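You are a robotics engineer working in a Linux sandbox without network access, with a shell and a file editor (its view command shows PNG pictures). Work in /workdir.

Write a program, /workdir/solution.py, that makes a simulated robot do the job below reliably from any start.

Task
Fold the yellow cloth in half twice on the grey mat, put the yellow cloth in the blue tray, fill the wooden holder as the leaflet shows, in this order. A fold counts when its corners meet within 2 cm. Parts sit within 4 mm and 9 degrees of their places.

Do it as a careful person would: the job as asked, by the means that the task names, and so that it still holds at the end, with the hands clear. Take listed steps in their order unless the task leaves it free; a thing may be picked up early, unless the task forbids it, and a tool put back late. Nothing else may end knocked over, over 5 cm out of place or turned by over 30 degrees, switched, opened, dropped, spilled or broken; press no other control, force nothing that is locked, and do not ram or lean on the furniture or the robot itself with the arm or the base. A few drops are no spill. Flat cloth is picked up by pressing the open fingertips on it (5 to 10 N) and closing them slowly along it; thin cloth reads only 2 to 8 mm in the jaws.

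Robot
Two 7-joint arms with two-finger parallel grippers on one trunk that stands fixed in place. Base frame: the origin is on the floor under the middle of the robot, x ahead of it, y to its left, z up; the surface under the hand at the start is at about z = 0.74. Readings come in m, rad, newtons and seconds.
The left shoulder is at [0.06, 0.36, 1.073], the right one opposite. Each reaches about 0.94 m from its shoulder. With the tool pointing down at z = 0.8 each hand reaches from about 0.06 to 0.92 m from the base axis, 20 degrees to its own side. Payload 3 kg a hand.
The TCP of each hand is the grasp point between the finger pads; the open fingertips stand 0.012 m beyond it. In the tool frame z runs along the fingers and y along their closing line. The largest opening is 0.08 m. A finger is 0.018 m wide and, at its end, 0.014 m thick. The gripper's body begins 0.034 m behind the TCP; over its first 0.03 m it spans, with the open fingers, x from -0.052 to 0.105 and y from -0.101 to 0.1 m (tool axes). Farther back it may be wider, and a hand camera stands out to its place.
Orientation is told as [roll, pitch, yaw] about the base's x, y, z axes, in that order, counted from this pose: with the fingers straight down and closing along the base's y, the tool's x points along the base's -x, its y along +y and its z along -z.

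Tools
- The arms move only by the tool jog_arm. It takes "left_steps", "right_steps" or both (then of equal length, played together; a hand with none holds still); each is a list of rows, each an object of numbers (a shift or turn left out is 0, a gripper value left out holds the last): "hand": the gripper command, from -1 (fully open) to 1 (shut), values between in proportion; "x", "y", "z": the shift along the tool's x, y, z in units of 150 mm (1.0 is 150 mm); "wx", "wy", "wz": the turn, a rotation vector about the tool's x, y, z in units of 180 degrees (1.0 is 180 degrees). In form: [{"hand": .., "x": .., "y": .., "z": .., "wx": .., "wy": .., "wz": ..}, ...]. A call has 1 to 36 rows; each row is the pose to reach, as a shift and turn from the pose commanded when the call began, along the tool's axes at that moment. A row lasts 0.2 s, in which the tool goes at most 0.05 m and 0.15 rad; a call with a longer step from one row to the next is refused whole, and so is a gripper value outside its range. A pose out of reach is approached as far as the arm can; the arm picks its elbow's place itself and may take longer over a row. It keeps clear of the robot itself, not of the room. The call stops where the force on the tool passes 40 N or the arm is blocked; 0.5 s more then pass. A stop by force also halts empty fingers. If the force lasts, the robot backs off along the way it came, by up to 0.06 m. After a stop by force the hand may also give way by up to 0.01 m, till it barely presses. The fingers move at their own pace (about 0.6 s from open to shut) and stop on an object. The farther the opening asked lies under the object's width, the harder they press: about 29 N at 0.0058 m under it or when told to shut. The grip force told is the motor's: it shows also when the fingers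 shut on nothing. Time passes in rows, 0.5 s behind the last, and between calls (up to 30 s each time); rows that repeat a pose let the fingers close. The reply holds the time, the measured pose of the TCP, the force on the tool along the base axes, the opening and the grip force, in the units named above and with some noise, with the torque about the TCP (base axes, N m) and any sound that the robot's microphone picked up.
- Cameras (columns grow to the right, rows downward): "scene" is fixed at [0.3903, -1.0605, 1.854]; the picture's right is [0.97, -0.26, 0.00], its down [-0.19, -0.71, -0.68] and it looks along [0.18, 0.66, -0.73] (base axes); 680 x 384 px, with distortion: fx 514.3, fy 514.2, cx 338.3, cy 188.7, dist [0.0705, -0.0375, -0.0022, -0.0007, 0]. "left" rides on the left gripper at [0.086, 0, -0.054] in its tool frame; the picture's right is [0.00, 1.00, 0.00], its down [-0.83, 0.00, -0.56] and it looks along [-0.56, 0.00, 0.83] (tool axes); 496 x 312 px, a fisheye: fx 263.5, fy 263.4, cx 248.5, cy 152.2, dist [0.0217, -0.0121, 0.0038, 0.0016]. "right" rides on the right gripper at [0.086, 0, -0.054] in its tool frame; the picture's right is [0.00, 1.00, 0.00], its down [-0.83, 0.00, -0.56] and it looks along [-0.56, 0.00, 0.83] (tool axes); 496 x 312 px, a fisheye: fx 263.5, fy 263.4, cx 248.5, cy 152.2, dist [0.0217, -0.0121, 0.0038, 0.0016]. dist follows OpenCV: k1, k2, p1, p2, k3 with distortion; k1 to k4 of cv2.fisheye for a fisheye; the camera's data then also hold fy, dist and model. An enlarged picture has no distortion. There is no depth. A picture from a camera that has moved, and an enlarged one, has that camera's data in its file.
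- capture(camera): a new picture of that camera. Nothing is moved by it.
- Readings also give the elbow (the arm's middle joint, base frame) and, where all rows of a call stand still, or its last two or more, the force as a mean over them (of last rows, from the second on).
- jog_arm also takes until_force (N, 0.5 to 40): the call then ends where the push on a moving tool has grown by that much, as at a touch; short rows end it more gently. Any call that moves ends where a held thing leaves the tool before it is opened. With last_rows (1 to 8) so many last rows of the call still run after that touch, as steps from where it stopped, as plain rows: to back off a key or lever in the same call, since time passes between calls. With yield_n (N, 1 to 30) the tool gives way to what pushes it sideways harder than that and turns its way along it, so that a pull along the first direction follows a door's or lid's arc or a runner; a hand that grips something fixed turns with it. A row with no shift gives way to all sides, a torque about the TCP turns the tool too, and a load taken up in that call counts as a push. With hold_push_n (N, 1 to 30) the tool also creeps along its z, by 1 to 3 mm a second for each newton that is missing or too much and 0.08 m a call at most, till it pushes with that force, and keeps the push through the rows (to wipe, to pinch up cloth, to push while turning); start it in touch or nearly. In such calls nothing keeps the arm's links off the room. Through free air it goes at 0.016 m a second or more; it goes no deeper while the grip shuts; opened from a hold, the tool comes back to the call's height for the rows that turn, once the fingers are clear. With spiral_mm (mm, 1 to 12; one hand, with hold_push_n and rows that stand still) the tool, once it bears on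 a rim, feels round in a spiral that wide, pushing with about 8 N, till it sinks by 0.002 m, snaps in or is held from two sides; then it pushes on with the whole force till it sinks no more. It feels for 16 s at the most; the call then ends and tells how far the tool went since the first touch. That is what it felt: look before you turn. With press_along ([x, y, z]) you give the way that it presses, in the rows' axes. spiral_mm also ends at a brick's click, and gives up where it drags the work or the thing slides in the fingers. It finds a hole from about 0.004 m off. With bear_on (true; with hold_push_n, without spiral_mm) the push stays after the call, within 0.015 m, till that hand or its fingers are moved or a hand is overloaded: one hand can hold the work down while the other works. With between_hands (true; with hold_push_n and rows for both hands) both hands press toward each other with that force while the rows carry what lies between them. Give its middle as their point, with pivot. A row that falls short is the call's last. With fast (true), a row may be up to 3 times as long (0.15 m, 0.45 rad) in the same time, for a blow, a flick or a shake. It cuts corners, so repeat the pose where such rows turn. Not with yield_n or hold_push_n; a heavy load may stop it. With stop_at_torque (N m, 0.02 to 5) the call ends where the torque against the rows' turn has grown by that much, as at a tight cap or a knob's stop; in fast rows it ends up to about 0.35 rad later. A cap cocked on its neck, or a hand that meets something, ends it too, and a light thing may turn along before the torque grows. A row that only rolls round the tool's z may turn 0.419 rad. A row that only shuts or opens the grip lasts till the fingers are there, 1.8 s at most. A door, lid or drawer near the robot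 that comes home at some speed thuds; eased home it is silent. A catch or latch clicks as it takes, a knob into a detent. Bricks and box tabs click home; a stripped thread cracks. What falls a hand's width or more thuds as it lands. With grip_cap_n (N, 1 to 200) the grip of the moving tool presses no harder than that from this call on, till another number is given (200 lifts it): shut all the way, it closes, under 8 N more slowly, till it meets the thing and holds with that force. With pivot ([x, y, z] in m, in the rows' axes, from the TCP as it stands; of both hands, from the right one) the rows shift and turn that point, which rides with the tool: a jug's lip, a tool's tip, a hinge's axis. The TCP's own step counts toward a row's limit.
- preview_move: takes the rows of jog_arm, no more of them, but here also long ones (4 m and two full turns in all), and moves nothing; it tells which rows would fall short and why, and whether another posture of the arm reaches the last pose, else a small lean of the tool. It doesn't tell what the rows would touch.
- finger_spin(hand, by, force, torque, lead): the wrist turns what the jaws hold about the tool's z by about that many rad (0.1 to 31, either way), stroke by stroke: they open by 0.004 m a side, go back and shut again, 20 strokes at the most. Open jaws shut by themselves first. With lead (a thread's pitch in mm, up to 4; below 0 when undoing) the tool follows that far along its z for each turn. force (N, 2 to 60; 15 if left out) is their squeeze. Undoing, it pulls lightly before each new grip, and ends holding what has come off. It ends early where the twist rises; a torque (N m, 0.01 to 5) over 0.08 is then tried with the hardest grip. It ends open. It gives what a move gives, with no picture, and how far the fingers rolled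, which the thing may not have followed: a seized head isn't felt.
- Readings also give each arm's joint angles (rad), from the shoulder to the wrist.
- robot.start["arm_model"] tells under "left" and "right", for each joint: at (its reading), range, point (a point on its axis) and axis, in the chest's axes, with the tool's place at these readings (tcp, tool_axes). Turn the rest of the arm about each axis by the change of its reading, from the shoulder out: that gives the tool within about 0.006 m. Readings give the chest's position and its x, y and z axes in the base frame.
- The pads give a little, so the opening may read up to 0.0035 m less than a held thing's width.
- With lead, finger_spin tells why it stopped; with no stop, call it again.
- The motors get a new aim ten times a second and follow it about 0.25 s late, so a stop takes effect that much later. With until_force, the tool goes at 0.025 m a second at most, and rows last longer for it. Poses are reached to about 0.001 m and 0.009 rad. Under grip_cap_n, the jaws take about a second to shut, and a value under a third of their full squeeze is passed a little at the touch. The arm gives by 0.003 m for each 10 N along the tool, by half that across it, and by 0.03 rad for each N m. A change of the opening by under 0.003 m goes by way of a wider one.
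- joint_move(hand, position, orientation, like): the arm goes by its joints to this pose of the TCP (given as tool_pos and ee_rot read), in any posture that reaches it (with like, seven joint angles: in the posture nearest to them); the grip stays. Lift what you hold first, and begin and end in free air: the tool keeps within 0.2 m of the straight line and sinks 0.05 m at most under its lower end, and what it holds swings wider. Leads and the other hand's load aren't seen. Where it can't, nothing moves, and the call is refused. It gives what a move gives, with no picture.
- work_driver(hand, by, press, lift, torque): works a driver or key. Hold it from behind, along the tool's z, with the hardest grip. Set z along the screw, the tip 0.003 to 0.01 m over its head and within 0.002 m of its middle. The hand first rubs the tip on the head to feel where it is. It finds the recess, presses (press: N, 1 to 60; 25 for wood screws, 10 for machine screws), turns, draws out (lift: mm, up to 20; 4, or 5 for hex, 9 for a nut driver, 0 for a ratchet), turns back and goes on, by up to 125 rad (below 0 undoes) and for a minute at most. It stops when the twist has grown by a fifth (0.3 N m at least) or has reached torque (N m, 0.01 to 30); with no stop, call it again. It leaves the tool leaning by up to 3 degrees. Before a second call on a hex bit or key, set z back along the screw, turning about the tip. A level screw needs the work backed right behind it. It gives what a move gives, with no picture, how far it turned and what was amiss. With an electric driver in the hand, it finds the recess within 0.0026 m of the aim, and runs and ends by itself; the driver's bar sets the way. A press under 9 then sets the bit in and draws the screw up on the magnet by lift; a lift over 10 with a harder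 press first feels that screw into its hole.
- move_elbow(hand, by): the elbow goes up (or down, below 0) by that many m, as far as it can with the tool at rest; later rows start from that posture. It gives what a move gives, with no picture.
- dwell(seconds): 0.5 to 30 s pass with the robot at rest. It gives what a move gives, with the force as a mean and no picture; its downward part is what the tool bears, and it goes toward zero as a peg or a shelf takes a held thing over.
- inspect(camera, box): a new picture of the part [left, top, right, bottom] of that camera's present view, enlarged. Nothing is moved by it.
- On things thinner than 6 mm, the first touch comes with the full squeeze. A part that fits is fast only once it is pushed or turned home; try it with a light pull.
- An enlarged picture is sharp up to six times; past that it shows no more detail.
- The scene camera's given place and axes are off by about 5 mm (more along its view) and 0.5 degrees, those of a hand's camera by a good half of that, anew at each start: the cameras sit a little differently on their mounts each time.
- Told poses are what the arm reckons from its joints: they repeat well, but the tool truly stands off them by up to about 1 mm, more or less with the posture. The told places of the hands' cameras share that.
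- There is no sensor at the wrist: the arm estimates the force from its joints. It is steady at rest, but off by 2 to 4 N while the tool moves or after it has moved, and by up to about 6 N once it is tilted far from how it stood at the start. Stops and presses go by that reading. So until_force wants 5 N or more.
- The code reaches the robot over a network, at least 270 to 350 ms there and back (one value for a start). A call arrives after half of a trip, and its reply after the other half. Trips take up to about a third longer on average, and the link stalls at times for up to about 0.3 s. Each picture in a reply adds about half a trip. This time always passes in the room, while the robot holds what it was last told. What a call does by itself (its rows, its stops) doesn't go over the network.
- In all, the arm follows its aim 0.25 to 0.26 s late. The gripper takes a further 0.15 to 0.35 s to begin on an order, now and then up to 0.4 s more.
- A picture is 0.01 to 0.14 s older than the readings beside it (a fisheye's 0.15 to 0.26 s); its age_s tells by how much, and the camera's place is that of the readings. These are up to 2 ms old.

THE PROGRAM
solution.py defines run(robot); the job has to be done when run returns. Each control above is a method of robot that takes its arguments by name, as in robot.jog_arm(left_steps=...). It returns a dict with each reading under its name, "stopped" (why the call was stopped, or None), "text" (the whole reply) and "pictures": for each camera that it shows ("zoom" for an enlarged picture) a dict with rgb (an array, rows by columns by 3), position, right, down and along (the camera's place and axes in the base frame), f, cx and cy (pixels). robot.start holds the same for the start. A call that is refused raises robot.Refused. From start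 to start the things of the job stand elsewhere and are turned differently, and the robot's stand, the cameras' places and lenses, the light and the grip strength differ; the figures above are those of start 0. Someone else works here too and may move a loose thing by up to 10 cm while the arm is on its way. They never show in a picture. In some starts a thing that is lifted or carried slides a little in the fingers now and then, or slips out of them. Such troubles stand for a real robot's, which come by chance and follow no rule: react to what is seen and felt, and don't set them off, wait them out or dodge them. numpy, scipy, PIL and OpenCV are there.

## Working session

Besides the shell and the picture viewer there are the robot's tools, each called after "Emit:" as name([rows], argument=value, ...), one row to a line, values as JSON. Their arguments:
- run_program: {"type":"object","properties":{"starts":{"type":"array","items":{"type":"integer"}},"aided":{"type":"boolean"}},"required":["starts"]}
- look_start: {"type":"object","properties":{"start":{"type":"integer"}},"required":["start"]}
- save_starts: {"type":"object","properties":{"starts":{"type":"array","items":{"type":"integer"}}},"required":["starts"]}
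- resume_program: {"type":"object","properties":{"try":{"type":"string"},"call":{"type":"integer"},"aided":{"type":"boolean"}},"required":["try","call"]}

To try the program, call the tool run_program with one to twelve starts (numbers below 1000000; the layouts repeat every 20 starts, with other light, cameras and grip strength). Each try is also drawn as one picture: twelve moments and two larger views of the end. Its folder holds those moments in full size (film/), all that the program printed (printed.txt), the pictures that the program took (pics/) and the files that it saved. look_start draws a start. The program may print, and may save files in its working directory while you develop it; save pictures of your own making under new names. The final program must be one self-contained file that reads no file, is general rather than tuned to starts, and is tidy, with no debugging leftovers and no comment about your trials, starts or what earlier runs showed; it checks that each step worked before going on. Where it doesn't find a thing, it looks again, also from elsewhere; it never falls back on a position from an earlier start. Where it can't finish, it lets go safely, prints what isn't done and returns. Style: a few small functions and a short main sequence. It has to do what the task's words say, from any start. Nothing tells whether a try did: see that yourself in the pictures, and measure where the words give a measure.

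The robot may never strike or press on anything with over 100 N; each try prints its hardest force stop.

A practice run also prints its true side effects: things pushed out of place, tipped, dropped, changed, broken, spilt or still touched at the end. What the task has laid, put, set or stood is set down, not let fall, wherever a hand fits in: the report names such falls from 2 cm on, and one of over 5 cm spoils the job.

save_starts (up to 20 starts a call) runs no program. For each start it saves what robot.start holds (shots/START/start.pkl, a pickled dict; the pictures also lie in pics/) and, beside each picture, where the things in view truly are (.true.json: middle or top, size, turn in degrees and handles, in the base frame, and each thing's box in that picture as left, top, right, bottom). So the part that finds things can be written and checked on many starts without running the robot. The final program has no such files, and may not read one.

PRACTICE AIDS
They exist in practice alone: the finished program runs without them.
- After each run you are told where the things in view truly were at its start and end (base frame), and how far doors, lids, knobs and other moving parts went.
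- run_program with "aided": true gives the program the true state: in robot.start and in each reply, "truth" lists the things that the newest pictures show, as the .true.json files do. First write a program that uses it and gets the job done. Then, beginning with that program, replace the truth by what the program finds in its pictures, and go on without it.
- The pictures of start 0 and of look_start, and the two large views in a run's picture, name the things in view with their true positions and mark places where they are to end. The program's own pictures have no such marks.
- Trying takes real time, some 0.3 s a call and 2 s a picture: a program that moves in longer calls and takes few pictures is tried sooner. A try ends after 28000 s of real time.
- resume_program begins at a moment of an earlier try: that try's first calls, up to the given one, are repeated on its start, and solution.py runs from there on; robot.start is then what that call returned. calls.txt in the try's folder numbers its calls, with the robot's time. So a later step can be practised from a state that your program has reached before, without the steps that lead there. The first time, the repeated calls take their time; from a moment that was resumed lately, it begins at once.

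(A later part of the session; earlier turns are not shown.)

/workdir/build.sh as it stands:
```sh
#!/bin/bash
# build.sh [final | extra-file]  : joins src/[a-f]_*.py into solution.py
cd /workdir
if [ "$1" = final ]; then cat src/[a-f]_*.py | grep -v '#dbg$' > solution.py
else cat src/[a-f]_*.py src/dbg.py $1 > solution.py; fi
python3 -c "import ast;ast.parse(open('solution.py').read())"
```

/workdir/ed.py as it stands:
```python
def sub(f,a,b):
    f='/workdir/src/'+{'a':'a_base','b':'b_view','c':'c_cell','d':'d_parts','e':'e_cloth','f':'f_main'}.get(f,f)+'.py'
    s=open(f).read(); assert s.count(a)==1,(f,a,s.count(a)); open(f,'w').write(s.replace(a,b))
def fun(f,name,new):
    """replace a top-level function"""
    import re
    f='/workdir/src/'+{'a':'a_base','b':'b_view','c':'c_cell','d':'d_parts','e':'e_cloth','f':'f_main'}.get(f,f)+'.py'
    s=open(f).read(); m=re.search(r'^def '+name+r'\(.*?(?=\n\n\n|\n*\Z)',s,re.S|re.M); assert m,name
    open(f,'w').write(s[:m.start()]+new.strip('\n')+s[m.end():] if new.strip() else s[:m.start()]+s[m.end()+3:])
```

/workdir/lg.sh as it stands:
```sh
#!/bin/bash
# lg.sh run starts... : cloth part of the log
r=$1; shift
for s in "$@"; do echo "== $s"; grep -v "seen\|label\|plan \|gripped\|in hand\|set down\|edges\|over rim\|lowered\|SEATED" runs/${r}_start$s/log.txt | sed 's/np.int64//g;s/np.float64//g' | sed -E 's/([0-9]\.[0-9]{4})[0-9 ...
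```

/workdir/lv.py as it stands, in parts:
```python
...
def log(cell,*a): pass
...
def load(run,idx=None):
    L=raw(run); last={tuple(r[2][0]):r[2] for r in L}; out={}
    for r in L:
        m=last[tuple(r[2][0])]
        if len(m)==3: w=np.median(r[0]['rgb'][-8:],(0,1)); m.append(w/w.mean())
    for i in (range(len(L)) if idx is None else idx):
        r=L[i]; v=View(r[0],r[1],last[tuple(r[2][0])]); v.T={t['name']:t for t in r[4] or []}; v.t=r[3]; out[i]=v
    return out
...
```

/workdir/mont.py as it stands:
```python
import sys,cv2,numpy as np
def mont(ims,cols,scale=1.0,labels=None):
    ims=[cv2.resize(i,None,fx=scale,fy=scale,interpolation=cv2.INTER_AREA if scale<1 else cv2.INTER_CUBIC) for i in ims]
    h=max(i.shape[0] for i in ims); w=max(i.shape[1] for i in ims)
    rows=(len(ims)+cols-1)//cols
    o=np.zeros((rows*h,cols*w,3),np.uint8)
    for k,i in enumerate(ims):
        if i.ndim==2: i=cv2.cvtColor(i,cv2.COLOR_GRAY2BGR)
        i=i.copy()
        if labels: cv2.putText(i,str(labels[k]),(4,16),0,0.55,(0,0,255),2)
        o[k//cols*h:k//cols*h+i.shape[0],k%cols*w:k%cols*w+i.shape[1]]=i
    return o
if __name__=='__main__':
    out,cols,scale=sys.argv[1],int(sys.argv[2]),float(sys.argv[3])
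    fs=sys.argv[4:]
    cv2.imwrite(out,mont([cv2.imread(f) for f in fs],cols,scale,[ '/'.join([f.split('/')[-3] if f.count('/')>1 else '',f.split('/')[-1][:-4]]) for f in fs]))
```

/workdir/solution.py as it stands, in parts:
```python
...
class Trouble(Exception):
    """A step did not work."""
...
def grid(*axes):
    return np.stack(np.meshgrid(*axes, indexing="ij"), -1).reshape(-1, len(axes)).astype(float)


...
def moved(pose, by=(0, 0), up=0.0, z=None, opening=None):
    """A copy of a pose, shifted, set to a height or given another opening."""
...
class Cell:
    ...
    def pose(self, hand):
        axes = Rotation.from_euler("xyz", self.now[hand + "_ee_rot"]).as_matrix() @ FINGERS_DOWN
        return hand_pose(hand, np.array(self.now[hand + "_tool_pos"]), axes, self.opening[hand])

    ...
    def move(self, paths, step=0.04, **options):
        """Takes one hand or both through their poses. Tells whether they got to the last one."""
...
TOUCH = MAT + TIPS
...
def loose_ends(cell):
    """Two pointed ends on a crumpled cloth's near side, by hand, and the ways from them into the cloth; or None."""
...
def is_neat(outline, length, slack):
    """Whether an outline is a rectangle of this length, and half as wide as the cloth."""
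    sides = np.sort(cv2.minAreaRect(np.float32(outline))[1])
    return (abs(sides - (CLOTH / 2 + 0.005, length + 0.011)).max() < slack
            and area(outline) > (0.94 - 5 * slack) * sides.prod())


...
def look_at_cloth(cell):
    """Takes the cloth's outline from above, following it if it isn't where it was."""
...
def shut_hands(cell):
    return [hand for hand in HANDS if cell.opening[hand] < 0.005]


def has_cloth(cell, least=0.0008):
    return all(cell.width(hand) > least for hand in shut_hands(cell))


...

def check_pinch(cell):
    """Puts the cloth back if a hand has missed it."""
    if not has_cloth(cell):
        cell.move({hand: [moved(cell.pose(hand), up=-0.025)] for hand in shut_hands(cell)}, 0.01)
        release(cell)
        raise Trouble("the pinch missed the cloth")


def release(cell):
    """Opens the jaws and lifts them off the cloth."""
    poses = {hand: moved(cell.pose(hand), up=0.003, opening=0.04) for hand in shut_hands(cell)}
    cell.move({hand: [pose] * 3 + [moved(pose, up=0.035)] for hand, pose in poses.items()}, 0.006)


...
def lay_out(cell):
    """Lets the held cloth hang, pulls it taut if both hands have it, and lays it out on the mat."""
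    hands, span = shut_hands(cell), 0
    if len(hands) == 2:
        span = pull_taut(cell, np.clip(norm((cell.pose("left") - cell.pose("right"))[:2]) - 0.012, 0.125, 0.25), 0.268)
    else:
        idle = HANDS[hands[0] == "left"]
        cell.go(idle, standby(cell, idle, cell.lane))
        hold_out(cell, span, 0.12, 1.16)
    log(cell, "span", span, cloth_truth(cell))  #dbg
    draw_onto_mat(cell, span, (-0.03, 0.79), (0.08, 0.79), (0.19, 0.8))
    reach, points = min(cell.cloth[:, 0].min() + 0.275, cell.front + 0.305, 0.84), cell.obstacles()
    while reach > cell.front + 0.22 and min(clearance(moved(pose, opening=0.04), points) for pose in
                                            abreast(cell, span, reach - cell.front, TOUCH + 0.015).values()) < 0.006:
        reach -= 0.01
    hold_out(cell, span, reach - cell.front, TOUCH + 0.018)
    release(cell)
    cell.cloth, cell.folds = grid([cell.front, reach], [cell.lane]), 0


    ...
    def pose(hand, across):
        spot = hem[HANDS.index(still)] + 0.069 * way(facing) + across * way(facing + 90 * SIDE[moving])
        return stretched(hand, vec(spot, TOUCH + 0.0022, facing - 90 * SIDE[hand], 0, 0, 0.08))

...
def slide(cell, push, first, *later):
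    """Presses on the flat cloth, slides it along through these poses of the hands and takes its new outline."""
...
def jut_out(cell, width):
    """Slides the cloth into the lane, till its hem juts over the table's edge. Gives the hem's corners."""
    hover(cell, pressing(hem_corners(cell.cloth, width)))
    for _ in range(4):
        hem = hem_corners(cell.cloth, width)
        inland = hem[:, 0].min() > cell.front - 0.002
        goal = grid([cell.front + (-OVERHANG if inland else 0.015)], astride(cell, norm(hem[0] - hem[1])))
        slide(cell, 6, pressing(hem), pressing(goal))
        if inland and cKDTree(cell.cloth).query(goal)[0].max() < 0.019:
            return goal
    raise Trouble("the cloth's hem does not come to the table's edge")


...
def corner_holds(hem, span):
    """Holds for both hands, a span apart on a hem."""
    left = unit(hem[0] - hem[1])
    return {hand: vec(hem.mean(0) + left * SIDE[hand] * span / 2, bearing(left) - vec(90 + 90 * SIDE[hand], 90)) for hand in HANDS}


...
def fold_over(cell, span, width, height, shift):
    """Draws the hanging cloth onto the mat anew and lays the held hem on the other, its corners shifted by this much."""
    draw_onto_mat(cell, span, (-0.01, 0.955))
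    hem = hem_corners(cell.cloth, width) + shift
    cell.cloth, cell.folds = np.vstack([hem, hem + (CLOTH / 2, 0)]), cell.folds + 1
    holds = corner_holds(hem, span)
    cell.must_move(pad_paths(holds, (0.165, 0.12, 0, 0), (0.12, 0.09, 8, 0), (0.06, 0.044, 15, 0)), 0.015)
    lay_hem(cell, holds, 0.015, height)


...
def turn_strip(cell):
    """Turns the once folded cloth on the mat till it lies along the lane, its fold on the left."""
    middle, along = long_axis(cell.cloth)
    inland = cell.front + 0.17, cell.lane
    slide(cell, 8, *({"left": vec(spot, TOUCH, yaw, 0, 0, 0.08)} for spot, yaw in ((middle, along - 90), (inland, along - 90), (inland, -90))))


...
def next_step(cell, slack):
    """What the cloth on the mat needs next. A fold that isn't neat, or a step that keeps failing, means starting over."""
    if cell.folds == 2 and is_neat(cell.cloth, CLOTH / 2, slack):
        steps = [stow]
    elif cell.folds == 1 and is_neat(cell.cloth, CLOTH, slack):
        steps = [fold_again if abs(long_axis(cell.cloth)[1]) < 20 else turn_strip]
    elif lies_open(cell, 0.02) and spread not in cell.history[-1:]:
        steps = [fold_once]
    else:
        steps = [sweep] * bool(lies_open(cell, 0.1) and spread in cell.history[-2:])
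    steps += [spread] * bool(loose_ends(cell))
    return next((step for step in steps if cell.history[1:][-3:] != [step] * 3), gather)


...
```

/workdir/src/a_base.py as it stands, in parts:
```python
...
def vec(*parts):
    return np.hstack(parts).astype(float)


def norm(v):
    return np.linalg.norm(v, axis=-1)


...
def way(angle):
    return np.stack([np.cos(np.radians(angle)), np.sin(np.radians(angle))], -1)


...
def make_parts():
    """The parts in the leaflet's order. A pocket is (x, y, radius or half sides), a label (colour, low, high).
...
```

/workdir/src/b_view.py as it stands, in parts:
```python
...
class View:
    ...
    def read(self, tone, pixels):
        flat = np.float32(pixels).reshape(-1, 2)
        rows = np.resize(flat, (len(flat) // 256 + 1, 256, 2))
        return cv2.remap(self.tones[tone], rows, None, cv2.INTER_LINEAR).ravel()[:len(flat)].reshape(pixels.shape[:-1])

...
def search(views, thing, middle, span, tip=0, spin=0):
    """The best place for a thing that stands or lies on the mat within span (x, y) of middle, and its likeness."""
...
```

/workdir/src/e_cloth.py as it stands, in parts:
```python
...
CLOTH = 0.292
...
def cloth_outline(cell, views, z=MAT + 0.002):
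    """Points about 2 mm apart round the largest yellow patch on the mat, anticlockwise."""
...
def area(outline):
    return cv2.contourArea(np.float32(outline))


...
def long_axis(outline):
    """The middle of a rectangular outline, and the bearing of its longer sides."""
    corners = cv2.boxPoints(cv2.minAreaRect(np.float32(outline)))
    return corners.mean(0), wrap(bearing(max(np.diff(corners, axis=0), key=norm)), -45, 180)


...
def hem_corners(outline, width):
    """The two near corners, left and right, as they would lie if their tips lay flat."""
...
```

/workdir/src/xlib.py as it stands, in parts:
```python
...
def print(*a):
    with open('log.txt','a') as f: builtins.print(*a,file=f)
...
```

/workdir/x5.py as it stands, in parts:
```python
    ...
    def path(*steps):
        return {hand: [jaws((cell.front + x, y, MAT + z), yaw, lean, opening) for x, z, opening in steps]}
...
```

```bash
cd /workdir && cat t41.py | head -50; cat > t55.py <<'E'
from lv import *
import re,os
class C: pass
for d in sorted(glob.glob('runs/05[12]_*')+glob.glob('runs/049_*')):
    run=os.path.basename(d); L=open(d+'/log.txt').read().split('\n')
    m=[re.search(r'edge felt (\S+) (\S+)',l) for l in L]; m=[x for x in m if x]
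    if not m: continue
    front=float(m[-1][1])+float(m[-1][2]); step=None
    for k,l in enumerate(L):
        if 'STEP' in l: step=l.split()[-1]
        if ' laid ' in l and step=='fold_once':
            i=int(re.search(r' v(\d+)\]',l)[1]); V=load(run,[i-2,i-1])
            c=C(); c.front=front; c.parts=make_parts(); c.parts[0].place=vec(0,-2,0,0,0,0)
            o=cloth_outline(c,list(V.values())); hem=hem_corners(o,CLOTH)
            look=next(x for x in L[k:] if 'LOOK' in x); fin=[x for x in L if 'LOOK' in x][-1]
            j=int(re.search(r' v(\d+)\]',look)[1]); o2=cloth_outline(c,list(load(run,[j]).values())); s=np.sort(cv2.minAreaRect(np.float32(o2))[1])
            mid,al=long_axis(o2); q=(o2-mid)@way(al+vec(0,90)).T; w=[np.ptp(q[abs(q[:,0]-u)<.004,1]) for u in (-.125,.125)]
            print(run[:3],run[-4:],'w %.0f skew %.0f gaps'%(norm(hem[0]-hem[1])*1e3,(hem[0,0]-hem[1,0])*1e3),(cKDTree(o).query(hem)[0]*1e3).round(),'| after',(s*1e3).round(),round(area(o2)/s.prod(),3),np.round(vec(w)*1e3),'d',look.split(' d ')[-1],'final',fin.split(' d ')[-1])
E
python3 t55.py
```

```text
"""fold-1 scoop: corner offsets (outward +) from the jaws before/after the scoop and when laid"""
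from lv import *
import re
for d in sorted(glob.glob(f'runs/{sys.argv[1]}_*')):
    L=open(d+'/log.txt').readlines(); step=None; R=raw(d[5:]); last={tuple(r[2][0]):r[2] for r in R}
    def tcp(i):
        r=R[i]; ax=np.array([r[0][k] for k in ("right","down","along")]); m=r[2]; return r[0]['position']-ax.T@m[1]@m[0]
    def cs(l): return np.array([[int(k) for k in p.split(',')] for p in l.split('| ')[1].split(' top')[0].split()])
    for l in L:
        if 'STEP' in l: step=l.split()[-1]
        if step=='fold_once' and ('joints' in l or 'SCOOP' in l) and '|' in l:
            i=int(l.split(']')[0].split('v')[1]); c=cs(l); out=[]
            for k,s in ((i-1,1),(i,-1)):
                p=tcp(k)*1e3; q=c[norm(c[:,:2]-p[:2]).argmin()]; out.append((round(s*(q[1]-p[1])),int(q[2])))
            print(d[-4:] if 'joints' in l else '  ->',out,l.split('SCOOP')[1].split('|')[0] if 'SCOOP' in l else '',end='' if 'joints' in l else '\n')
049 2360 w 288 skew -1 gaps [1. 4.] | after [151. 305.] 0.966 [147. 149.] d 6 11 299 final 6 9 18
049 2362 w 293 skew 1 gaps [1. 5.] | after [149. 303.] 0.965 [147. 146.] d 5 18 294 final 7 7 15
049 2364 w 291 skew -3 gaps [1. 2.] | after [149. 306.] 0.965 [147. 147.] d 4 11 292 final 2 5 13
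049 2366 w 291 skew 0 gaps [3. 0.] | after [148. 306.] 0.965 [147. 147.] d 4 7 294 final 2 5 12
049 2367 w 291 skew -4 gaps [3. 5.] | after [149. 303.] 0.958 [147. 147.] d 5 5 292 final 4 8 17
049 2368 w 296 skew -5 gaps [1. 5.] | after [148. 303.] 0.977 [147. 147.] d 4 9 300 final 2 6 10
049 2372 w 293 skew -3 gaps [3. 2.] | after [149. 304.] 0.966 [147. 147.] d 7 9 292 final 4 6 13
049 2377 w 291 skew 5 gaps [2. 2.] | after [149. 305.] 0.961 [147. 147.] d 7 9 294 final 4 5 14
049 2379 w 292 skew 8 gaps [9. 4.] | after [150. 309.] 0.947 [147. 147.] d 4 9 289 final 3 4 18
049 2399 w 289 skew -8 gaps [1. 4.] | after [151. 311.] 0.942 [147. 150.] d 8 12 292 final 3 5 13
051 2400 w 290 skew -1 gaps [1. 1.] | after [149. 302.] 0.973 [149. 147.] d 2 11 294 final 3 7 20
051 2402 w 293 skew 2 gaps [1. 6.] | after [151. 306.] 0.944 [146. 152.] d 3 12 297 final 3 5 18
051 2403 w 291 skew -9 gaps [1. 1.] | after [135. 309.] 0.95 [134. 132.] d 33 36 296 final 8 10 18
051 2403 w 294 skew -1 gaps [3. 9.] | after [153. 306.] 0.954 [152. 146.] d 9 10 302 final 8 10 18
051 2403 w 290 skew -5 gaps [6. 3.] | after [150. 308.] 0.958 [150. 146.] d 10 12 298 final 8 10 18
051 2405 w 289 skew -7 gaps [2. 4.] | after [149. 305.] 0.962 [147. 146.] d 5 12 293 final 2 4 13
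051 2408 w 291 skew -4 gaps [3. 2.] | after [149. 304.] 0.969 [146. 147.] d 2 11 293 final 5 5 16
051 2411 w 289 skew -1 gaps [2. 0.] | after [150. 305.] 0.973 [147. 147.] d 5 11 297 final 5 7 15
051 2413 w 290 skew 1 gaps [4. 0.] | after [149. 304.] 0.965 [144. 147.] d 6 11 296 final 5 8 17
051 2414 w 291 skew 0 gaps [1. 2.] | after [151. 305.] 0.961 [147. 146.] d 5 13 296 final 7 8 15
051 2415 w 290 skew 4 gaps [6. 2.] | after [149. 306.] 0.963 [147. 147.] d 7 7 295 final 4 6 8
051 2416 w 292 skew 0 gaps [3. 1.] | after [150. 303.] 0.961 [147. 146.] d 7 10 297 final 2 4 18
051 2421 w 288 skew -10 gaps [6. 1.] | after [149. 307.] 0.969 [147. 149.] d 6 12 293 final 7 8 20
051 2430 w 290 skew -6 gaps [1. 6.] | after [150. 301.] 0.967 [147. 146.] d 3 14 290 final 3 4 14
052 2400 w 288 skew 13 gaps [1. 1.] | after [149. 302.] 0.965 [147. 147.] d 2 10 292 final 2 6 12
052 2402 w 293 skew 3 gaps [1. 5.] | after [155. 308.] 0.932 [149. 147.] d 13 13 302 final 3 7 16
052 2403 w 291 skew -5 gaps [3. 1.] | after [149. 305.] 0.963 [146. 147.] d 4 13 297 final 1 9 16
052 2404 w 294 skew -7 gaps [3. 2.] | after [148. 306.] 0.966 [146. 146.] d 5 12 295 final 4 5 12
052 2407 w 293 skew 4 gaps [3. 1.] | after [150. 305.] 0.959 [147. 147.] d 4 6 295 final 4 7 11
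052 2409 w 291 skew 3 gaps [4. 1.] | after [150. 302.] 0.959 [147. 149.] d 8 10 297 final 2 7 12
052 2412 w 279 skew 18 gaps [16.  1.] | after [151. 310.] 0.926 [137. 149.] d 12 23 291 final 19 27 224
052 2417 w 294 skew 12 gaps [2. 3.] | after [156. 311.] 0.939 [153. 147.] d 12 12 297 final 7 8 17
052 2418 w 295 skew 6 gaps [2. 2.] | after [151. 308.] 0.953 [149. 149.] d 12 17 300 final 4 7 12
052 2421 w 287 skew -3 gaps [3. 4.] | after [150. 305.] 0.969 [147. 147.] d 6 12 295 final 6 6 11
052 2430 w 291 skew 0 gaps [2. 1.] | after [152. 307.] 0.957 [150. 149.] d 10 12 301 final 3 5 10
```

```bash
cd /workdir && python3 sm.py 051 | cut -c1-700; python3 sm.py 049 | cut -c1-500 | grep '!'; python3 sm.py 048 | cut -c1-500 | grep '!'
```

```text
2400 v12:o0.27 SP v17:o0.69 SW v18:o0.8 F1 w1.8/1.6 v33:(2,11,294) TU v35:(2,12,293) F2 w2.4/2.3 UNWIND@343 v52:(3,6,17) ST w5.0 v60:(3,7,20)
2402 v12:o0.34 SP v17:o0.7 SW v18:o0.8 F1 w1.6/1.6 v33:(3,12,297) TU v35:(4,13,297) F2 w2.4/2.4 v52:(2,4,17) ST w4.0 v60:(3,5,18) STOP@443 !oil_bottle_slipped STOP@548 !finger_cot_jar_slipped STOP@656 !dusting_brush_slipped UNWIND@678
2403 v15:o0.31 SP v20:o0.84 SW v21:o0.86 F1 w1.5/1.5 v36:(33,36,296) SP v41:o0.76 SW v42:o0.77 F1 w1.9/1.9 UNWIND@466 v57:(9,10,302) TU v59:(8,9,300) F2 w2.5/2.5 SHORT@536 v72:(3,5,52) SP STOP@587 !cloth_is_not_in_the v76:(11,13,248) SP STOP@648 STOP@649 SHORT@669 v81:o0.43 SP STOP@712 !cloth_is_not_in_the SHORT@737 v87:(19,29,189) GA v92:o0.3 SP v101:o0.7 SW v102:o0.75 SW v103:o0.79 SP v108:o0.88 SW v109:o0.89 SW v110:o0.97 F1 w1.5/1.9 v125:(10,12,298) TU v127:(10,12,295) F2 w1.5/2.5 w2.5/2.5 v148:(8,11,17) ST w3.4 v156:(8,10,18) STOP@1457
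2405 v15:o0.3 SP v20:o0.84 SW v25:o0.86 F1 w2.0/2.0 v40:(5,12,293) TU v42:(6,13,290) F2 w2.3/2.3 v59:(2,7,18) ST w5.5 v67:(2,4,13) STOP@644
2408 v12:o0.32 SP v21:o0.84 SW v22:o0.85 F1 w1.7/2.0 v37:(2,11,293) TU v39:(2,13,293) F2 w2.4/2.4 v56:(5,6,13) ST w4.0 w4.2 v66:(5,5,16)
2411 v9:o0.33 SP v14:o0.78 SW v15:o1.0 F1 w2.1/2.1 v30:(5,11,297) TU v32:(6,10,296) F2 w2.7/2.7 UNWIND@325 v49:(5,7,15) ST w4.5 v57:(5,7,15) STOP@534 !dusting_brush_is_nowhere_to !dusting_brush_is_nowhere_to !dusting_brush_is_nowhere_to !dusting_brush_is_nowhere_to !dusting_brush_is_nowhere_to !dusting_brush_is_nowhere_to !dusting_brush_is_nowhere_to !dusting_brush_is_nowhere_to !dusting_brush_is_nowhere_to
2413 v9:o0.35 SP v14:o0.85 SW v19:o0.89 F1 w1.8/1.7 v34:(6,11,296) TU v36:(5,10,294) F2 w2.9/2.2 v53:(6,8,18) ST w3.6 v61:(5,8,17) STOP@634
2414 v9:o0.29 SP v18:o0.83 SW v19:o0.89 F1 w1.8/1.8 v34:(5,13,296) TU v36:(5,12,295) F2 w2.7/2.4 UNWIND@376 v53:(7,9,13) ST w5.1 v61:(7,8,15) STOP@596
2415 v15:o0.32 SP v20:o0.82 SW v21:o0.84 F1 w1.6/1.9 v38:(7,7,295) TU v40:(6,7,294) F2 w2.9/2.2 v57:(3,5,10) ST w3.8 v65:(4,6,8)
2416 STOP@42 !cleaner_bottle_slipped v8:o0.29 SP v13:o0.98 STOP@160 !deburring_stone_slipped v16:o0.98 SW v17:o0.99 STOP@216 !deburring_stone_slipped v24:o0.99 UNWIND@322 v32:o0.99 F1 w1.9/1.9 v49:(7,10,297) TU v51:(7,12,293) F2 w2.5/2.5 v66:(2,2,16) ST w4.3 v74:(2,4,18) UNWIND@607
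2421 v12:o0.33 SP v17:o0.79 SW v18:o0.79 F1 w1.8/2.1 v33:(6,12,293) TU v35:(6,12,291) F2 w2.9/2.3 v52:(5,6,17) ST w4.2 v60:(7,8,20)
2430 v9:o0.31 SP v14:o0.87 SW STOP@146 v15:o0.86 F1 w2.0/1.7 v30:(3,14,290) TU v32:(4,13,290) F2 w2.6/2.6 UNWIND@332 v49:(4,5,13) ST w4.3 UNWIND@396 v57:(3,4,14) STOP@632 UNWIND@642
2360 1 14 v12:o0.27 SP STOP@116 !pinch_was_stopped v18:o0.59 SW v19:o0.6 SW v20:o0.69 SP v25:o0.96 SW v26:o0.96 F1 w1.9/1.8 v41:(6,11,299) TU v43:(5,9,296) F2 w1.8/2.4 w2.3/2.5 UNWIND@451 v61:(4,8,11) ST w4.1 v69:(6,9,18)
2362 0 14 v12:o0.34 SP v17:o0.79 SW v18:o0.93 F1 w1.8/0.0 w2.0/0.0 !fingers_did_not_get_all v31:o0.95 F1 w1.8/2.6 v50:(5,18,294) TU v52:(6,19,296) F2 w2.3/2.4 v69:(5,6,13) ST w4.2 v77:(7,7,15)
2364 0 14 STOP@38 !deburring_stone_slipped v15:o0.32 SP v20:o0.71 SW v25:o0.77 F1 w1.8/1.5 v40:(4,11,292) TU v42:(4,10,291) F2 w2.4/2.4 v59:(3,4,14) ST w4.8 v67:(2,5,13)
2368 0 14 STOP@44 !cleaner_bottle_slipped v11:o0.32 SP v20:o0.8 SW v21:o0.81 F1 w1.8/0.0 w1.8/0.0 !fingers_did_not_get_all v34:o0.87 F1 !cloth's_hem_does_not_come v43:o0.72 SP v48:o0.95 SW v49:o0.96 F1 w1.5/1.8 v66:(4,9,300) TU v68:(4,10,298) F2 w2.2/2.4 v85:(2,8,11) ST w4.8 v93:(2,6,10)
2370 0 14 v9:o0.31 SP v14:o0.71 SW STOP@142 UNWIND@155 v20:o0.55 SP v25:o0.58 SW v27:o0.52 F1 w2.1/1.9 w2.1/3.4 !corner_of_the_cloth_does v44:o0.46 SP v49:o0.81 SW v50:o0.82 SW SHORT@486 !hand_did_not_get_to UNWIND@496 v51:o0.82 SP STOP@514 !pinch_was_stopped v54:o0.65 SW v55:o0.72 SW v56:o0.72 SP v61:o0.86 SW
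2320 0 14 v12:o0.27 SP !pinch_missed_the_cloth v16:o0.22 SP v21:o0.7 SW v22:o0.79 F1 w1.9/1.9 v36:(4,8,288) TU v38:(4,8,289) F2 w3.1/2.4 UNWIND@397 v50:(2,5,17) ST w5.0 v57:(4,4,19)
2321 0 14 v12:o0.33 SP v17:o0.71 STOP@179 !deburring_stone_slipped v24:o0.71 SW v29:o0.76 F1 w1.8/1.8 UNWIND@364 v47:(7,9,292) TU v49:(7,11,293) F2 w2.0/2.5 v63:(11,39,156) ST w3.5 v71:(22,30,172) GA UNWIND@573 v73:(29,89,251) SP v78:o0.32 SP v84:o0.34 SW v85:o0.32 SP
2328 0 14 v12:o0.32 SP v21:o0.73 SW v30:o0.82 F1 w1.8/0.9 !fingers_did_not_get_all v38:o0.86 F1 w1.8/1.2 v56:(10,11,294) TU v58:(12,12,295) F2 w2.4/2.4 v72:(4,6,12) ST w4.2 v79:(3,7,11)
2339 1 14 v9:o0.31 SP !pinch_missed_the_cloth v13:o0.32 SP v18:o0.68 SW v23:o0.86 F1 w1.6/0.6 !fingers_did_not_get_all v31:o0.96 F1 w0.0/0.0 !fingers_did_not_get_all v41:o0.9 F1 w1.9/0.0 !fingers_did_not_get_all v51:o0.85 GA v53:o0.32 SP v58:o0.64 SW v59:o0.63 SW v60:o0.63 SP v65:o0.73 SW v66:o0.85 F1 w1.9/1.9
2340 0 14 v12:o0.27 SP v19:o0.63 SW v20:o0.72 STOP@189 !cleaner_bottle_slipped v27:o0.72 F1 w1.7/1.4 UNWIND@304 v41:(3,10,296) TU v43:(5,13,294) F2 w2.6/2.3 UNWIND@396 v55:(2,2,15) ST w4.9 v62:(2,4,17)
2342 1 14 v12:o0.34 SP v17:o0.68 SW v18:o0.75 SW v19:o0.74 SP UNWIND@271 v24:o0.66 STOP@300 !deburring_stone_slipped v27:o0.66 SW v32:o0.62 SW v33:o0.59 SP STOP@408 v39:o0.65 SW v40:o0.62 F1 w2.0/0.0 !fingers_did_not_get_all v48:o0.61 F1 !corner_of_the_cloth_does v51:o0.61 F1 !corner_of_the_cloth_does v54:o0.61 GA
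```

```bash
cd /workdir && W=170 ./lg.sh 051 2403 | grep -v "pull 0\|LAG" | head -60; cat x1.py; cat rs.py; grep -n "" runs/052_start2412/calls.txt | sed -n '140,215p' | cut -c1-60 | awk 'NR%3==0'
```

```text
== 2403
[123 v14] edge felt 0.5240 0.0060
[130 v15] LOOK [0.225 0.19 ] 0.0274 | 718,45,1 781,16,1 678,-82,1 595,93,2 top 61 open 0.31 d 69 132 201
[130 v15] STEP spread
[148 v17] PINCH [0.0019, 0.0025] | 716,47,1 781,16,1 699,-64,57 619,98,46 top 62 open 0.28 d 72 118 187
[180 v17] span 0.2550 | 648,192,75 722,-32,119 669,-50,357 670,241,344 top 360 open 0.13 d 240 244 372
[191 v19] drawn -0.0090 | 549,196,1 622,-87,9 720,-49,182 721,239,170 top 185 open 0.53 d 202 245 377
[204 v20] LOOK [0.269 0.297] 0.0728 | 566,192,1 636,-92,10 812,-37,28 808,243,5 top 29 open 0.84 d 185 247 377
[204 v20] STEP sweep
[222 v20] swept 0.3 [1.7, 0.6, 10.2]
[230 v21] LOOK [0.266 0.302] 0.0738 | 565,190,1 633,-96,9 808,-40,21 807,243,5 top 23 open 0.86 d 184 248 381
[230 v21] STEP fold_once
[250 v23] pressed [(0.0025), (0.0026)] [-0.552, 0.73, 0.686, 2.236, -0.913, 0.464, -0.717]
[252 v25] slid -0.0135 | 518,242,-1 517,-49,9 704,-37,20 768,240,5 top 22 open 0.88 d 188 250 383
[258 v27] joints [[-2.126, 0.318], [-0.473, -0.101]] [(-0.0065), (-0.0055)] | 518,242,-1 517,-49,9 704,-37,20 768,240,5 top 22 open 0.88 d 188 250 383
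[267 v29] SCOOP [0.0015, 0.0015] | 527,234,34 530,-43,32 704,-37,20 768,240,5 top 34 open 0.86 d 175 243 371
[285 v31] drawn 0.0134 | 720,245,176 721,-51,177 516,-53,-24 528,242,-25 top 177 open 0.7 d 278 287 413
[287 v33] drawn -0.0030 | 721,244,190 720,-52,190 547,-57,3 539,237,4 top 190 open 0.62 d 255 260 395
[295 v34] laid [ 0.546  0.225  0.554 -0.049] | 556,236,24 565,-59,24 550,-58,2 544,237,1 top 24 open 0.47 d 26 27 298
[298 v35] opened | 552,233,30 564,-52,25 550,-57,2 542,238,2 top 30 open 0.46 d 27 30 295
[309 v36] LOOK [0.135 0.309] 0.0397 | 573,236,22 554,-31,22 550,-57,2 543,239,2 top 22 open 0.46 d 33 36 296
[309 v36] STEP spread
[326 v38] PINCH [0.0031, 0.0028] | 594,239,55 590,-26,31 574,-54,6 557,236,4 top 55 open 0.4 d 41 63 298
[336 v38] span 0.263 | 669,244,351 656,-27,329 671,-49,116 679,239,118 top 353 open 0.08 d 215 233 376
[348 v40] drawn -0.0750 | 720,244,175 708,-26,154 619,-53,2 622,241,3 top 177 open 0.38 d 178 198 358
[362 v41] LOOK [0.24  0.305] 0.0686 | 788,243,2 806,-25,2 628,-56,2 623,239,3 top 19 open 0.76 d 165 181 339
[362 v41] STEP sweep
[379 v41] swept 0.3 [-1.2, 2.2, 7.8]
[387 v42] LOOK [0.236 0.304] 0.0691 | 788,242,2 806,-27,2 628,-59,4 622,238,3 top 18 open 0.77 d 166 181 341
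[387 v42] STEP fold_once
[406 v44] pressed [(0.0023), (0.0027)] [-0.642, 0.784, 0.77, 2.224, -1.03, 0.529, -0.653]
[410 v46] slid -0.012 | 688,242,3 696,-27,2 516,-54,-1 520,243,-4 top 17 open 0.76 d 168 182 342
[416 v48] joints [[-2.105, 0.389], [-0.443, -0.105]] [(-0.0045), (-0.005)] | 688,242,3 696,-27,2 516,-54,-1 520,243,-4 top 17 open 0.76 d 168 182 342
[424 v50] SCOOP [0.0019, 0.0019] | 688,242,3 696,-27,2 530,-44,34 531,232,33 top 34 open 0.75 d 160 170 328
[442 v52] drawn 0.0210 | 525,243,-1 523,-46,-2 720,-54,175 720,240,175 top 175 open 0.66 d 263 265 396
[444 v54] drawn -0.0015 | 546,243,1 547,-46,1 720,-53,196 719,241,194 top 196 open 0.61 d 259 261 395
[452 v55] laid [ 0.545  0.229  0.546 -0.045] | 546,243,1 545,-50,3 556,-55,24 555,239,23 top 24 open 0.52 d 24 24 299
[455 v56] opened | 546,243,1 545,-50,1 546,-59,5 540,235,3 top 14 open 0.53 d 10 10 302
[466 v56] UNWIND left [-1.859, -0.737, 1.984, 1.574, 0.693, 1.562, 0.031]
[470 v56] UNWOUND [0.367, 0.4, 0.063, 1.62, 0.08, 1.367, 0.41]
[470 v57] LOOK [0.153 0.306] 0.0447 | 546,243,1 545,-50,2 546,-59,4 540,235,3 top 14 open 0.53 d 9 10 302
[470 v57] STEP turn_strip
[487 v57] pressed [(0.0021)] [0.127, 0.929, 0.309, 1.552, -0.375, 0.717, -0.963]
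[490 v58] slid 0.009 | 846,173,1 553,161,2 546,160,5 838,176,4 top 10 open 0.52 d 8 9 300
[496 v59] LOOK [0.305 0.151] 0.0436 | 846,173,1 553,161,2 546,160,5 838,176,4 top 10 open 0.52 d 8 9 300
[496 v59] STEP fold_again
[512 v61] pressed [(0.0035), (0.0029)] [-0.033, 0.621, 0.36, 2.211, -0.408, 0.344, -0.918]
[515 v63] slid -0.012 | 824,160,1 528,169,2 520,169,6 816,163,3 top 11 open 0.52 d 9 9 304
[522 v65] joints [[-1.03, -0.433], [-0.417, 0.035]] [(-0.004), (-0.004)] | 824,160,1 528,169,2 520,169,6 816,163,3 top 11 open 0.52 d 9 9 304
[530 v67] SCOOP [0.0025, 0.0025] | 824,160,1 536,166,23 532,163,33 816,163,3 top 33 open 0.5 d 9 11 294
[536 v67] SHORT [[0.058, 0.002, 0.122, 0.17, -10.068, -2.206], [0.054, -0.001, 0.11, -0.233, -9.09, 1.971]]
[542 v69] drawn -0.0570 | 647,166,1 720,168,163 720,167,174 649,166,3 top 174 open 0.21 d 3 11 188
[550 v70] laid [0.6   0.153 0.604 0.031] | 647,166,1 614,166,19 611,163,29 648,166,2 top 29 open 0.21 d 1 11 46
[553 v71] opened | 647,166,1 599,164,9 598,164,14 648,166,3 top 19 open 0.21 d 2 5 51
[564 v72] LOOK [0.129 0.156] 0.0191 | 647,166,1 600,165,11 599,165,16 649,166,3 top 18 open 0.21 d 3 5 52
[564 v72] STEP spread
[581 v74] PINCH [0.0043, 0.0062] | 656,166,1 643,167,27 648,168,40 657,167,3 top 60 open 0.21 d 2 14 40
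[587 v74] STOP stopped in row 1 (right hand): the held thing left the tool; the commanded pose is now the {} [([-0.707, 0.62, 1.276, 1.656, -0.538, 1.276, -0.922], [-0.72
[587 v74] TROUBLE the cloth is not in the fingers
[594 v74] span 0 | 625,150,159 642,114,391 649,114,404 630,115,159 top 424 open 0.12 d 15 35 249

def run(robot):
    if "resumed" in globals():
        cell = resumed(robot); cell.front = VAR["front"]; cell.lane = VAR["lane"]; cell.folds = VAR.get("folds", 0)
    else:
        VAR.update(flip=int(abs(robot.start["pictures"]["left"]["rgb"].astype(int).sum())) % 2, steps=9)
        cell = Cell(robot); log(cell, "VAR", VAR)
        survey(cell); persist(cell, 14, "lane", clear_lane); feel_edge(cell)
    try: persist(cell, VAR["steps"], "cloth", work_cloth)
    except Trouble as t: print("Not done")
"""rs.py run time experiment.py 'dict(...)' : builds a resume experiment with the cell's knowledge taken from that run's log"""
import sys,re,os
run,t,exp,var=sys.argv[1:5]; P={}
for l in open(f'/workdir/runs/{run}/log.txt'):
    m=re.match(r'\[(\d+) ',l)
    if not m or int(m[1])>float(t): continue
    if '] edges' in l: e=l.split('edges ')[1].split(' ',2); E=(float(e[0]),float(e[1]),eval(e[2].replace('array','')))
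    m=re.search(r'seen (.*?) \[(.*?)\] ([\d.]+)',l)
    if m and float(m[3])>.27: P[m[1]]=[float(x) for x in (m[2].split()+[0])[:6]]
open('/tmp/x.py','w').write(f'''
VAR.update({var})
def resumed(robot):
    cell = Cell(robot); log(cell, "VAR", VAR)
    cell.front, cell.right_end, offs = {E}
    for hand, o in zip(HANDS, offs): cell.mounts[hand][2] = vec(o)
    for thing in cell.things: thing.place = vec({P}[thing.name])
    cell.cloth = vec(truth(cell, "yellow cloth")["centre"][:2])[None]; cell.lane = cell.cloth[0, 1]
    return cell
'''+open(exp).read())
os.system('/workdir/build.sh /tmp/x.py')
142:142 274.6 s capture
145:145 282.3 s jog_arm
148:148 285.3 s capture
151:151 290.5 s jog_arm
154:154 302.1 s jog_arm
157:157 307.9 s jog_arm
160:160 318.6 s dwell
163:163 324.9 s capture
166:166 330.4 s capture
169:169 340.8 s jog_arm
172:172 346.5 s capture
175:175 352.3 s jog_arm
178:178 362.0 s jog_arm
181:181 365.7 s jog_arm
184:184 372.9 s capture
187:187 378.9 s capture
190:190 384.8 s jog_arm
193:193 393.8 s jog_arm
196:196 399.0 s jog_arm
199:199 406.1 s jog_arm
202:202 408.9 s capture
205:205 423.6 s dwell
208:208 433.3 s jog_arm
211:211 436.6 s jog_arm
214:214 444.0 s jog_arm
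```

```bash
cd /workdir && sed -e "s/step=='fold_once'/step=='fold_again'/; s/hem_corners(o,CLOTH)/hem_corners(o,STRIP)/; s/for u in (-.125,.125)/for u in (-.05,.05)/; s/05\[12\]/052/; s/+glob.glob('runs\/049_\*')//" t55.py > t56.py && python3 t56.py; W=150 ./lg.sh 049 2362 2368 | grep -v "pull 0\|LAG" | grep -B8 -A3 "fingers did not" | head -60
```

```text
052 2400 w 147 skew -5 gaps [3. 5.] | after [152. 156.] 0.95 [150. 152.] d 2 5 9 final 2 6 12
052 2402 w 146 skew -0 gaps [2. 5.] | after [152. 155.] 0.958 [149. 150.] d 5 7 16 final 3 7 16
052 2403 w 146 skew -2 gaps [1. 6.] | after [156. 157.] 0.942 [150. 153.] d 3 9 16 final 1 9 16
052 2404 w 148 skew -7 gaps [1. 6.] | after [150. 157.] 0.959 [149. 150.] d 5 6 10 final 4 5 12
052 2407 w 149 skew -4 gaps [3. 3.] | after [151. 156.] 0.959 [150. 150.] d 3 8 10 final 4 7 11
052 2409 w 147 skew 0 gaps [2. 6.] | after [151. 155.] 0.967 [150. 152.] d 3 6 9 final 2 7 12
052 2417 w 149 skew 8 gaps [1. 3.] | after [155. 159.] 0.955 [155. 151.] d 2 7 13 final 7 8 17
052 2418 w 149 skew -2 gaps [3. 6.] | after [152. 156.] 0.956 [150. 152.] d 3 7 10 final 4 7 12
052 2421 w 146 skew 3 gaps [1. 3.] | after [153. 156.] 0.959 [152. 149.] d 6 6 11 final 6 6 11
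052 2430 w 147 skew 0 gaps [2. 2.] | after [152. 155.] 0.95 [151. 148.] d 2 5 9 final 3 5 10
[176 v18] LOOK [0.301 0.294] 0.0852 | 617,218,1 616,-70,8 861,-35,26 899,216,14 top 26 open 0.93 d 248 254 402
[176 v18] STEP fold_once
[191 v20] pressed [(0.0021), (0.0026)] [-0.555, 0.829, 0.714, 2.07, -0.894, 0.562, -0.785]
[194 v22] slid -0.0165 | 571,245,-1 566,-40,7 826,-22,34 857,241,15 top 34 open 0.97 d 262 266 405
[200 v24] joints [[-2.002, 0.262], [-0.789, 0.0]] [(-0.0045), (-0.006)] | 571,245,-1 566,-40,7 826,-22,34 857,241,15 top 34 open 0.97 d 262 266 405
[208 v26] SCOOP [0.0018, 0.0] | 582,236,31 578,-20,21 826,-22,34 857,241,15 top 34 open 0.95 d 248 256 382
[217 v28] joints [[-1.97, 0.258], [-0.784, 0.007]] [(-0.0025), (-0.003)] | 570,244,0 567,-37,11 826,-22,34 857,241,15 top 34 open 0.97 d 260 266 402
[225 v30] SCOOP [0.002, 0.0] | 582,232,35 579,-20,22 827,-22,35 854,242,16 top 35 open 0.94 d 248 252 380
[232 v30] TROUBLE the fingers did not get all of the hem
[241 v31] LOOK [0.299 0.301] 0.0873 | 568,242,-3 567,-37,12 827,-22,35 855,242,15 top 35 open 0.95 d 261 266 401
[241 v31] STEP fold_once
[255 v33] pressed [(0.0023), (0.0029)] [-0.45, 0.871, 0.649, 1.911, -0.764, 0.613, -0.895]
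--
[221 v21] LOOK [0.268 0.3  ] 0.0714 | 591,170,1 616,-120,12 820,-101,5 807,149,3 top 27 open 0.81 d 205 217 355
[221 v21] STEP fold_once
[238 v23] pressed [(0.0021), (0.0023)] [-0.017, 0.604, 0.318, 2.232, -0.351, 0.332, -0.998]
[242 v25] slid -0.012 | 521,186,0 522,-97,13 739,-101,17 737,159,3 top 22 open 0.87 d 217 218 361
[249 v27] joints [[-0.726, -0.394], [-1.784, 0.344]] [(-0.0035), (-0.0035)] | 521,186,0 522,-97,13 739,-101,17 737,159,3 top 22 open 0.87 d 217 218 36
[257 v29] SCOOP [0.0018, 0.0] | 533,179,31 538,-77,21 738,-101,16 737,159,3 top 31 open 0.85 d 201 207 347
[266 v31] joints [[-0.74, -0.393], [-1.784, 0.332]] [(-0.001), (-0.001)] | 521,186,1 523,-95,16 738,-101,16 737,159,3 top 22 open 0.87 d 215 218 360
[274 v33] SCOOP [0.0018, 0.0] | 534,177,34 541,-76,21 738,-101,17 737,159,3 top 34 open 0.85 d 199 206 345
[281 v33] TROUBLE the fingers did not get all of the hem
[290 v34] LOOK [0.299 0.27 ] 0.0759 | 522,186,1 524,-95,16 738,-101,17 737,159,3 top 22 open 0.87 d 214 217 360
[290 v34] STEP fold_once
[305 v36] pressed [(0.0023), (0.0024)] [0.522, 0.653, -0.166, 2.07, 0.4, 0.431, -1.545]
```

```bash
cd /workdir && cat > p.py <<'E'
from ed import *
sub('e','''    hem = hem_corners(cell.cloth, width) + shift
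    cell.cloth, cell.folds = np.vstack([hem, hem + (CLOTH / 2, 0)]), cell.folds + 1
    holds = corner_holds(hem, span)
''','''    hem = hem_corners(cell.cloth, width)
    if cKDTree(cell.cloth).query(hem)[0].max() > 0.012:
        raise Trouble("a corner of the lower hem is curled")
    cell.cloth, cell.folds = np.vstack([hem, hem + (CLOTH / 2, 0)]), cell.folds + 1
    holds = corner_holds(hem + shift, span)
''')
sub('e','''    cell.cloth, cell.folds = grid([cell.front, reach], [cell.lane]), 0
''','''    cell.cloth = grid([cell.front, reach], [cell.lane])
''')
fun('e','check_pinch','''def check_pinch(cell):
    """Puts the cloth back if a hand has missed it. Once it is taken up, its folds count no more."""
    if not has_cloth(cell):
        cell.move({hand: [moved(cell.pose(hand), up=-0.025)] for hand in shut_hands(cell)}, 0.01)
        release(cell)
        raise Trouble("the pinch missed the cloth")
    cell.folds = 0
''')
fun('e','turn_strip','''def turn_strip(cell, goal=0):
    """Turns the once folded cloth on the mat to a bearing; at 0 it lies along the lane, its fold on the left."""
    middle, along = long_axis(cell.cloth)
    inland = cell.front + 0.17, cell.lane
    stages = (middle, along), (inland, along), (inland, goal)
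    slide(cell, 8, *({"left": vec(spot, TOUCH, yaw - 90, 0, 0, 0.08)} for spot, yaw in stages))


def unfold(cell):
    """Turns the once folded cloth back till its open side is near, and takes it up by its top layer."""
    turn_strip(cell, -90)
    look_at_cloth(cell)
    (spread if loose_ends(cell) else gather)(cell)
''')
sub('e','''    if cell.folds == 2 and is_neat(cell.cloth, CLOTH / 2, slack):
        steps = [stow]''','''    lengthwise = cell.folds == 1 and abs(long_axis(cell.cloth)[1]) < 20
    if cell.folds == 2 and is_neat(cell.cloth, CLOTH / 2, slack):
        steps = [stow]''')
sub('e','[fold_again if abs(long_axis(cell.cloth)[1]) < 20 else turn_strip]','[fold_again if lengthwise else turn_strip]')
sub('e','steps += [spread] * bool(loose_ends(cell))','steps += [unfold] if lengthwise else [spread] * bool(loose_ends(cell))')
E
PYTHONPATH=. python3 p.py; ./build.sh final; wc solution.py; python3 -m pyflakes solution.py 2>&1 | head; grep -n "dbg\|log(\|open(\|truth\|VAR" solution.py; awk 'length>130' solution.py | wc -l; grep -n -A12 "^def turn_strip" solution.py; python3 -c "import ast;ast.parse(open('solution.py').read())"; cp solution.py final_053.py
```

```text
 1492  9142 72496 solution.py
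python3.13: No module named pyflakes
201:            "grey": ramp(sat, 0.3, 0.15) * ramp(val, 0.3, 0.55), "light": np.log(image[..., 0])}
295:    return np.exp(np.mean(np.log(marks), 0))
967:def lies_open(cell, slack):
1424:    elif lies_open(cell, 0.02) and spread not in cell.history[-1:]:
1427:        steps = [sweep] * bool(lies_open(cell, 0.1) and spread in cell.history[-2:])
13
1357:def turn_strip(cell, goal=0):
1358-    """Turns the once folded cloth on the mat to a bearing; at 0 it lies along the lane, its fold on the left."""
1359-    middle, along = long_axis(cell.cloth)
1360-    inland = cell.front + 0.17, cell.lane
1361-    stages = (middle, along), (inland, along), (inland, goal)
1362-    slide(cell, 8, *({"left": vec(spot, TOUCH, yaw - 90, 0, 0, 0.08)} for spot, yaw in stages))
1363-
1364-
1365-def unfold(cell):
1366-    """Turns the once folded cloth back till its open side is near, and takes it up by its top layer."""
1367-    turn_strip(cell, -90)
1368-    look_at_cloth(cell)
1369-    (spread if loose_ends(cell) else gather)(cell)
```

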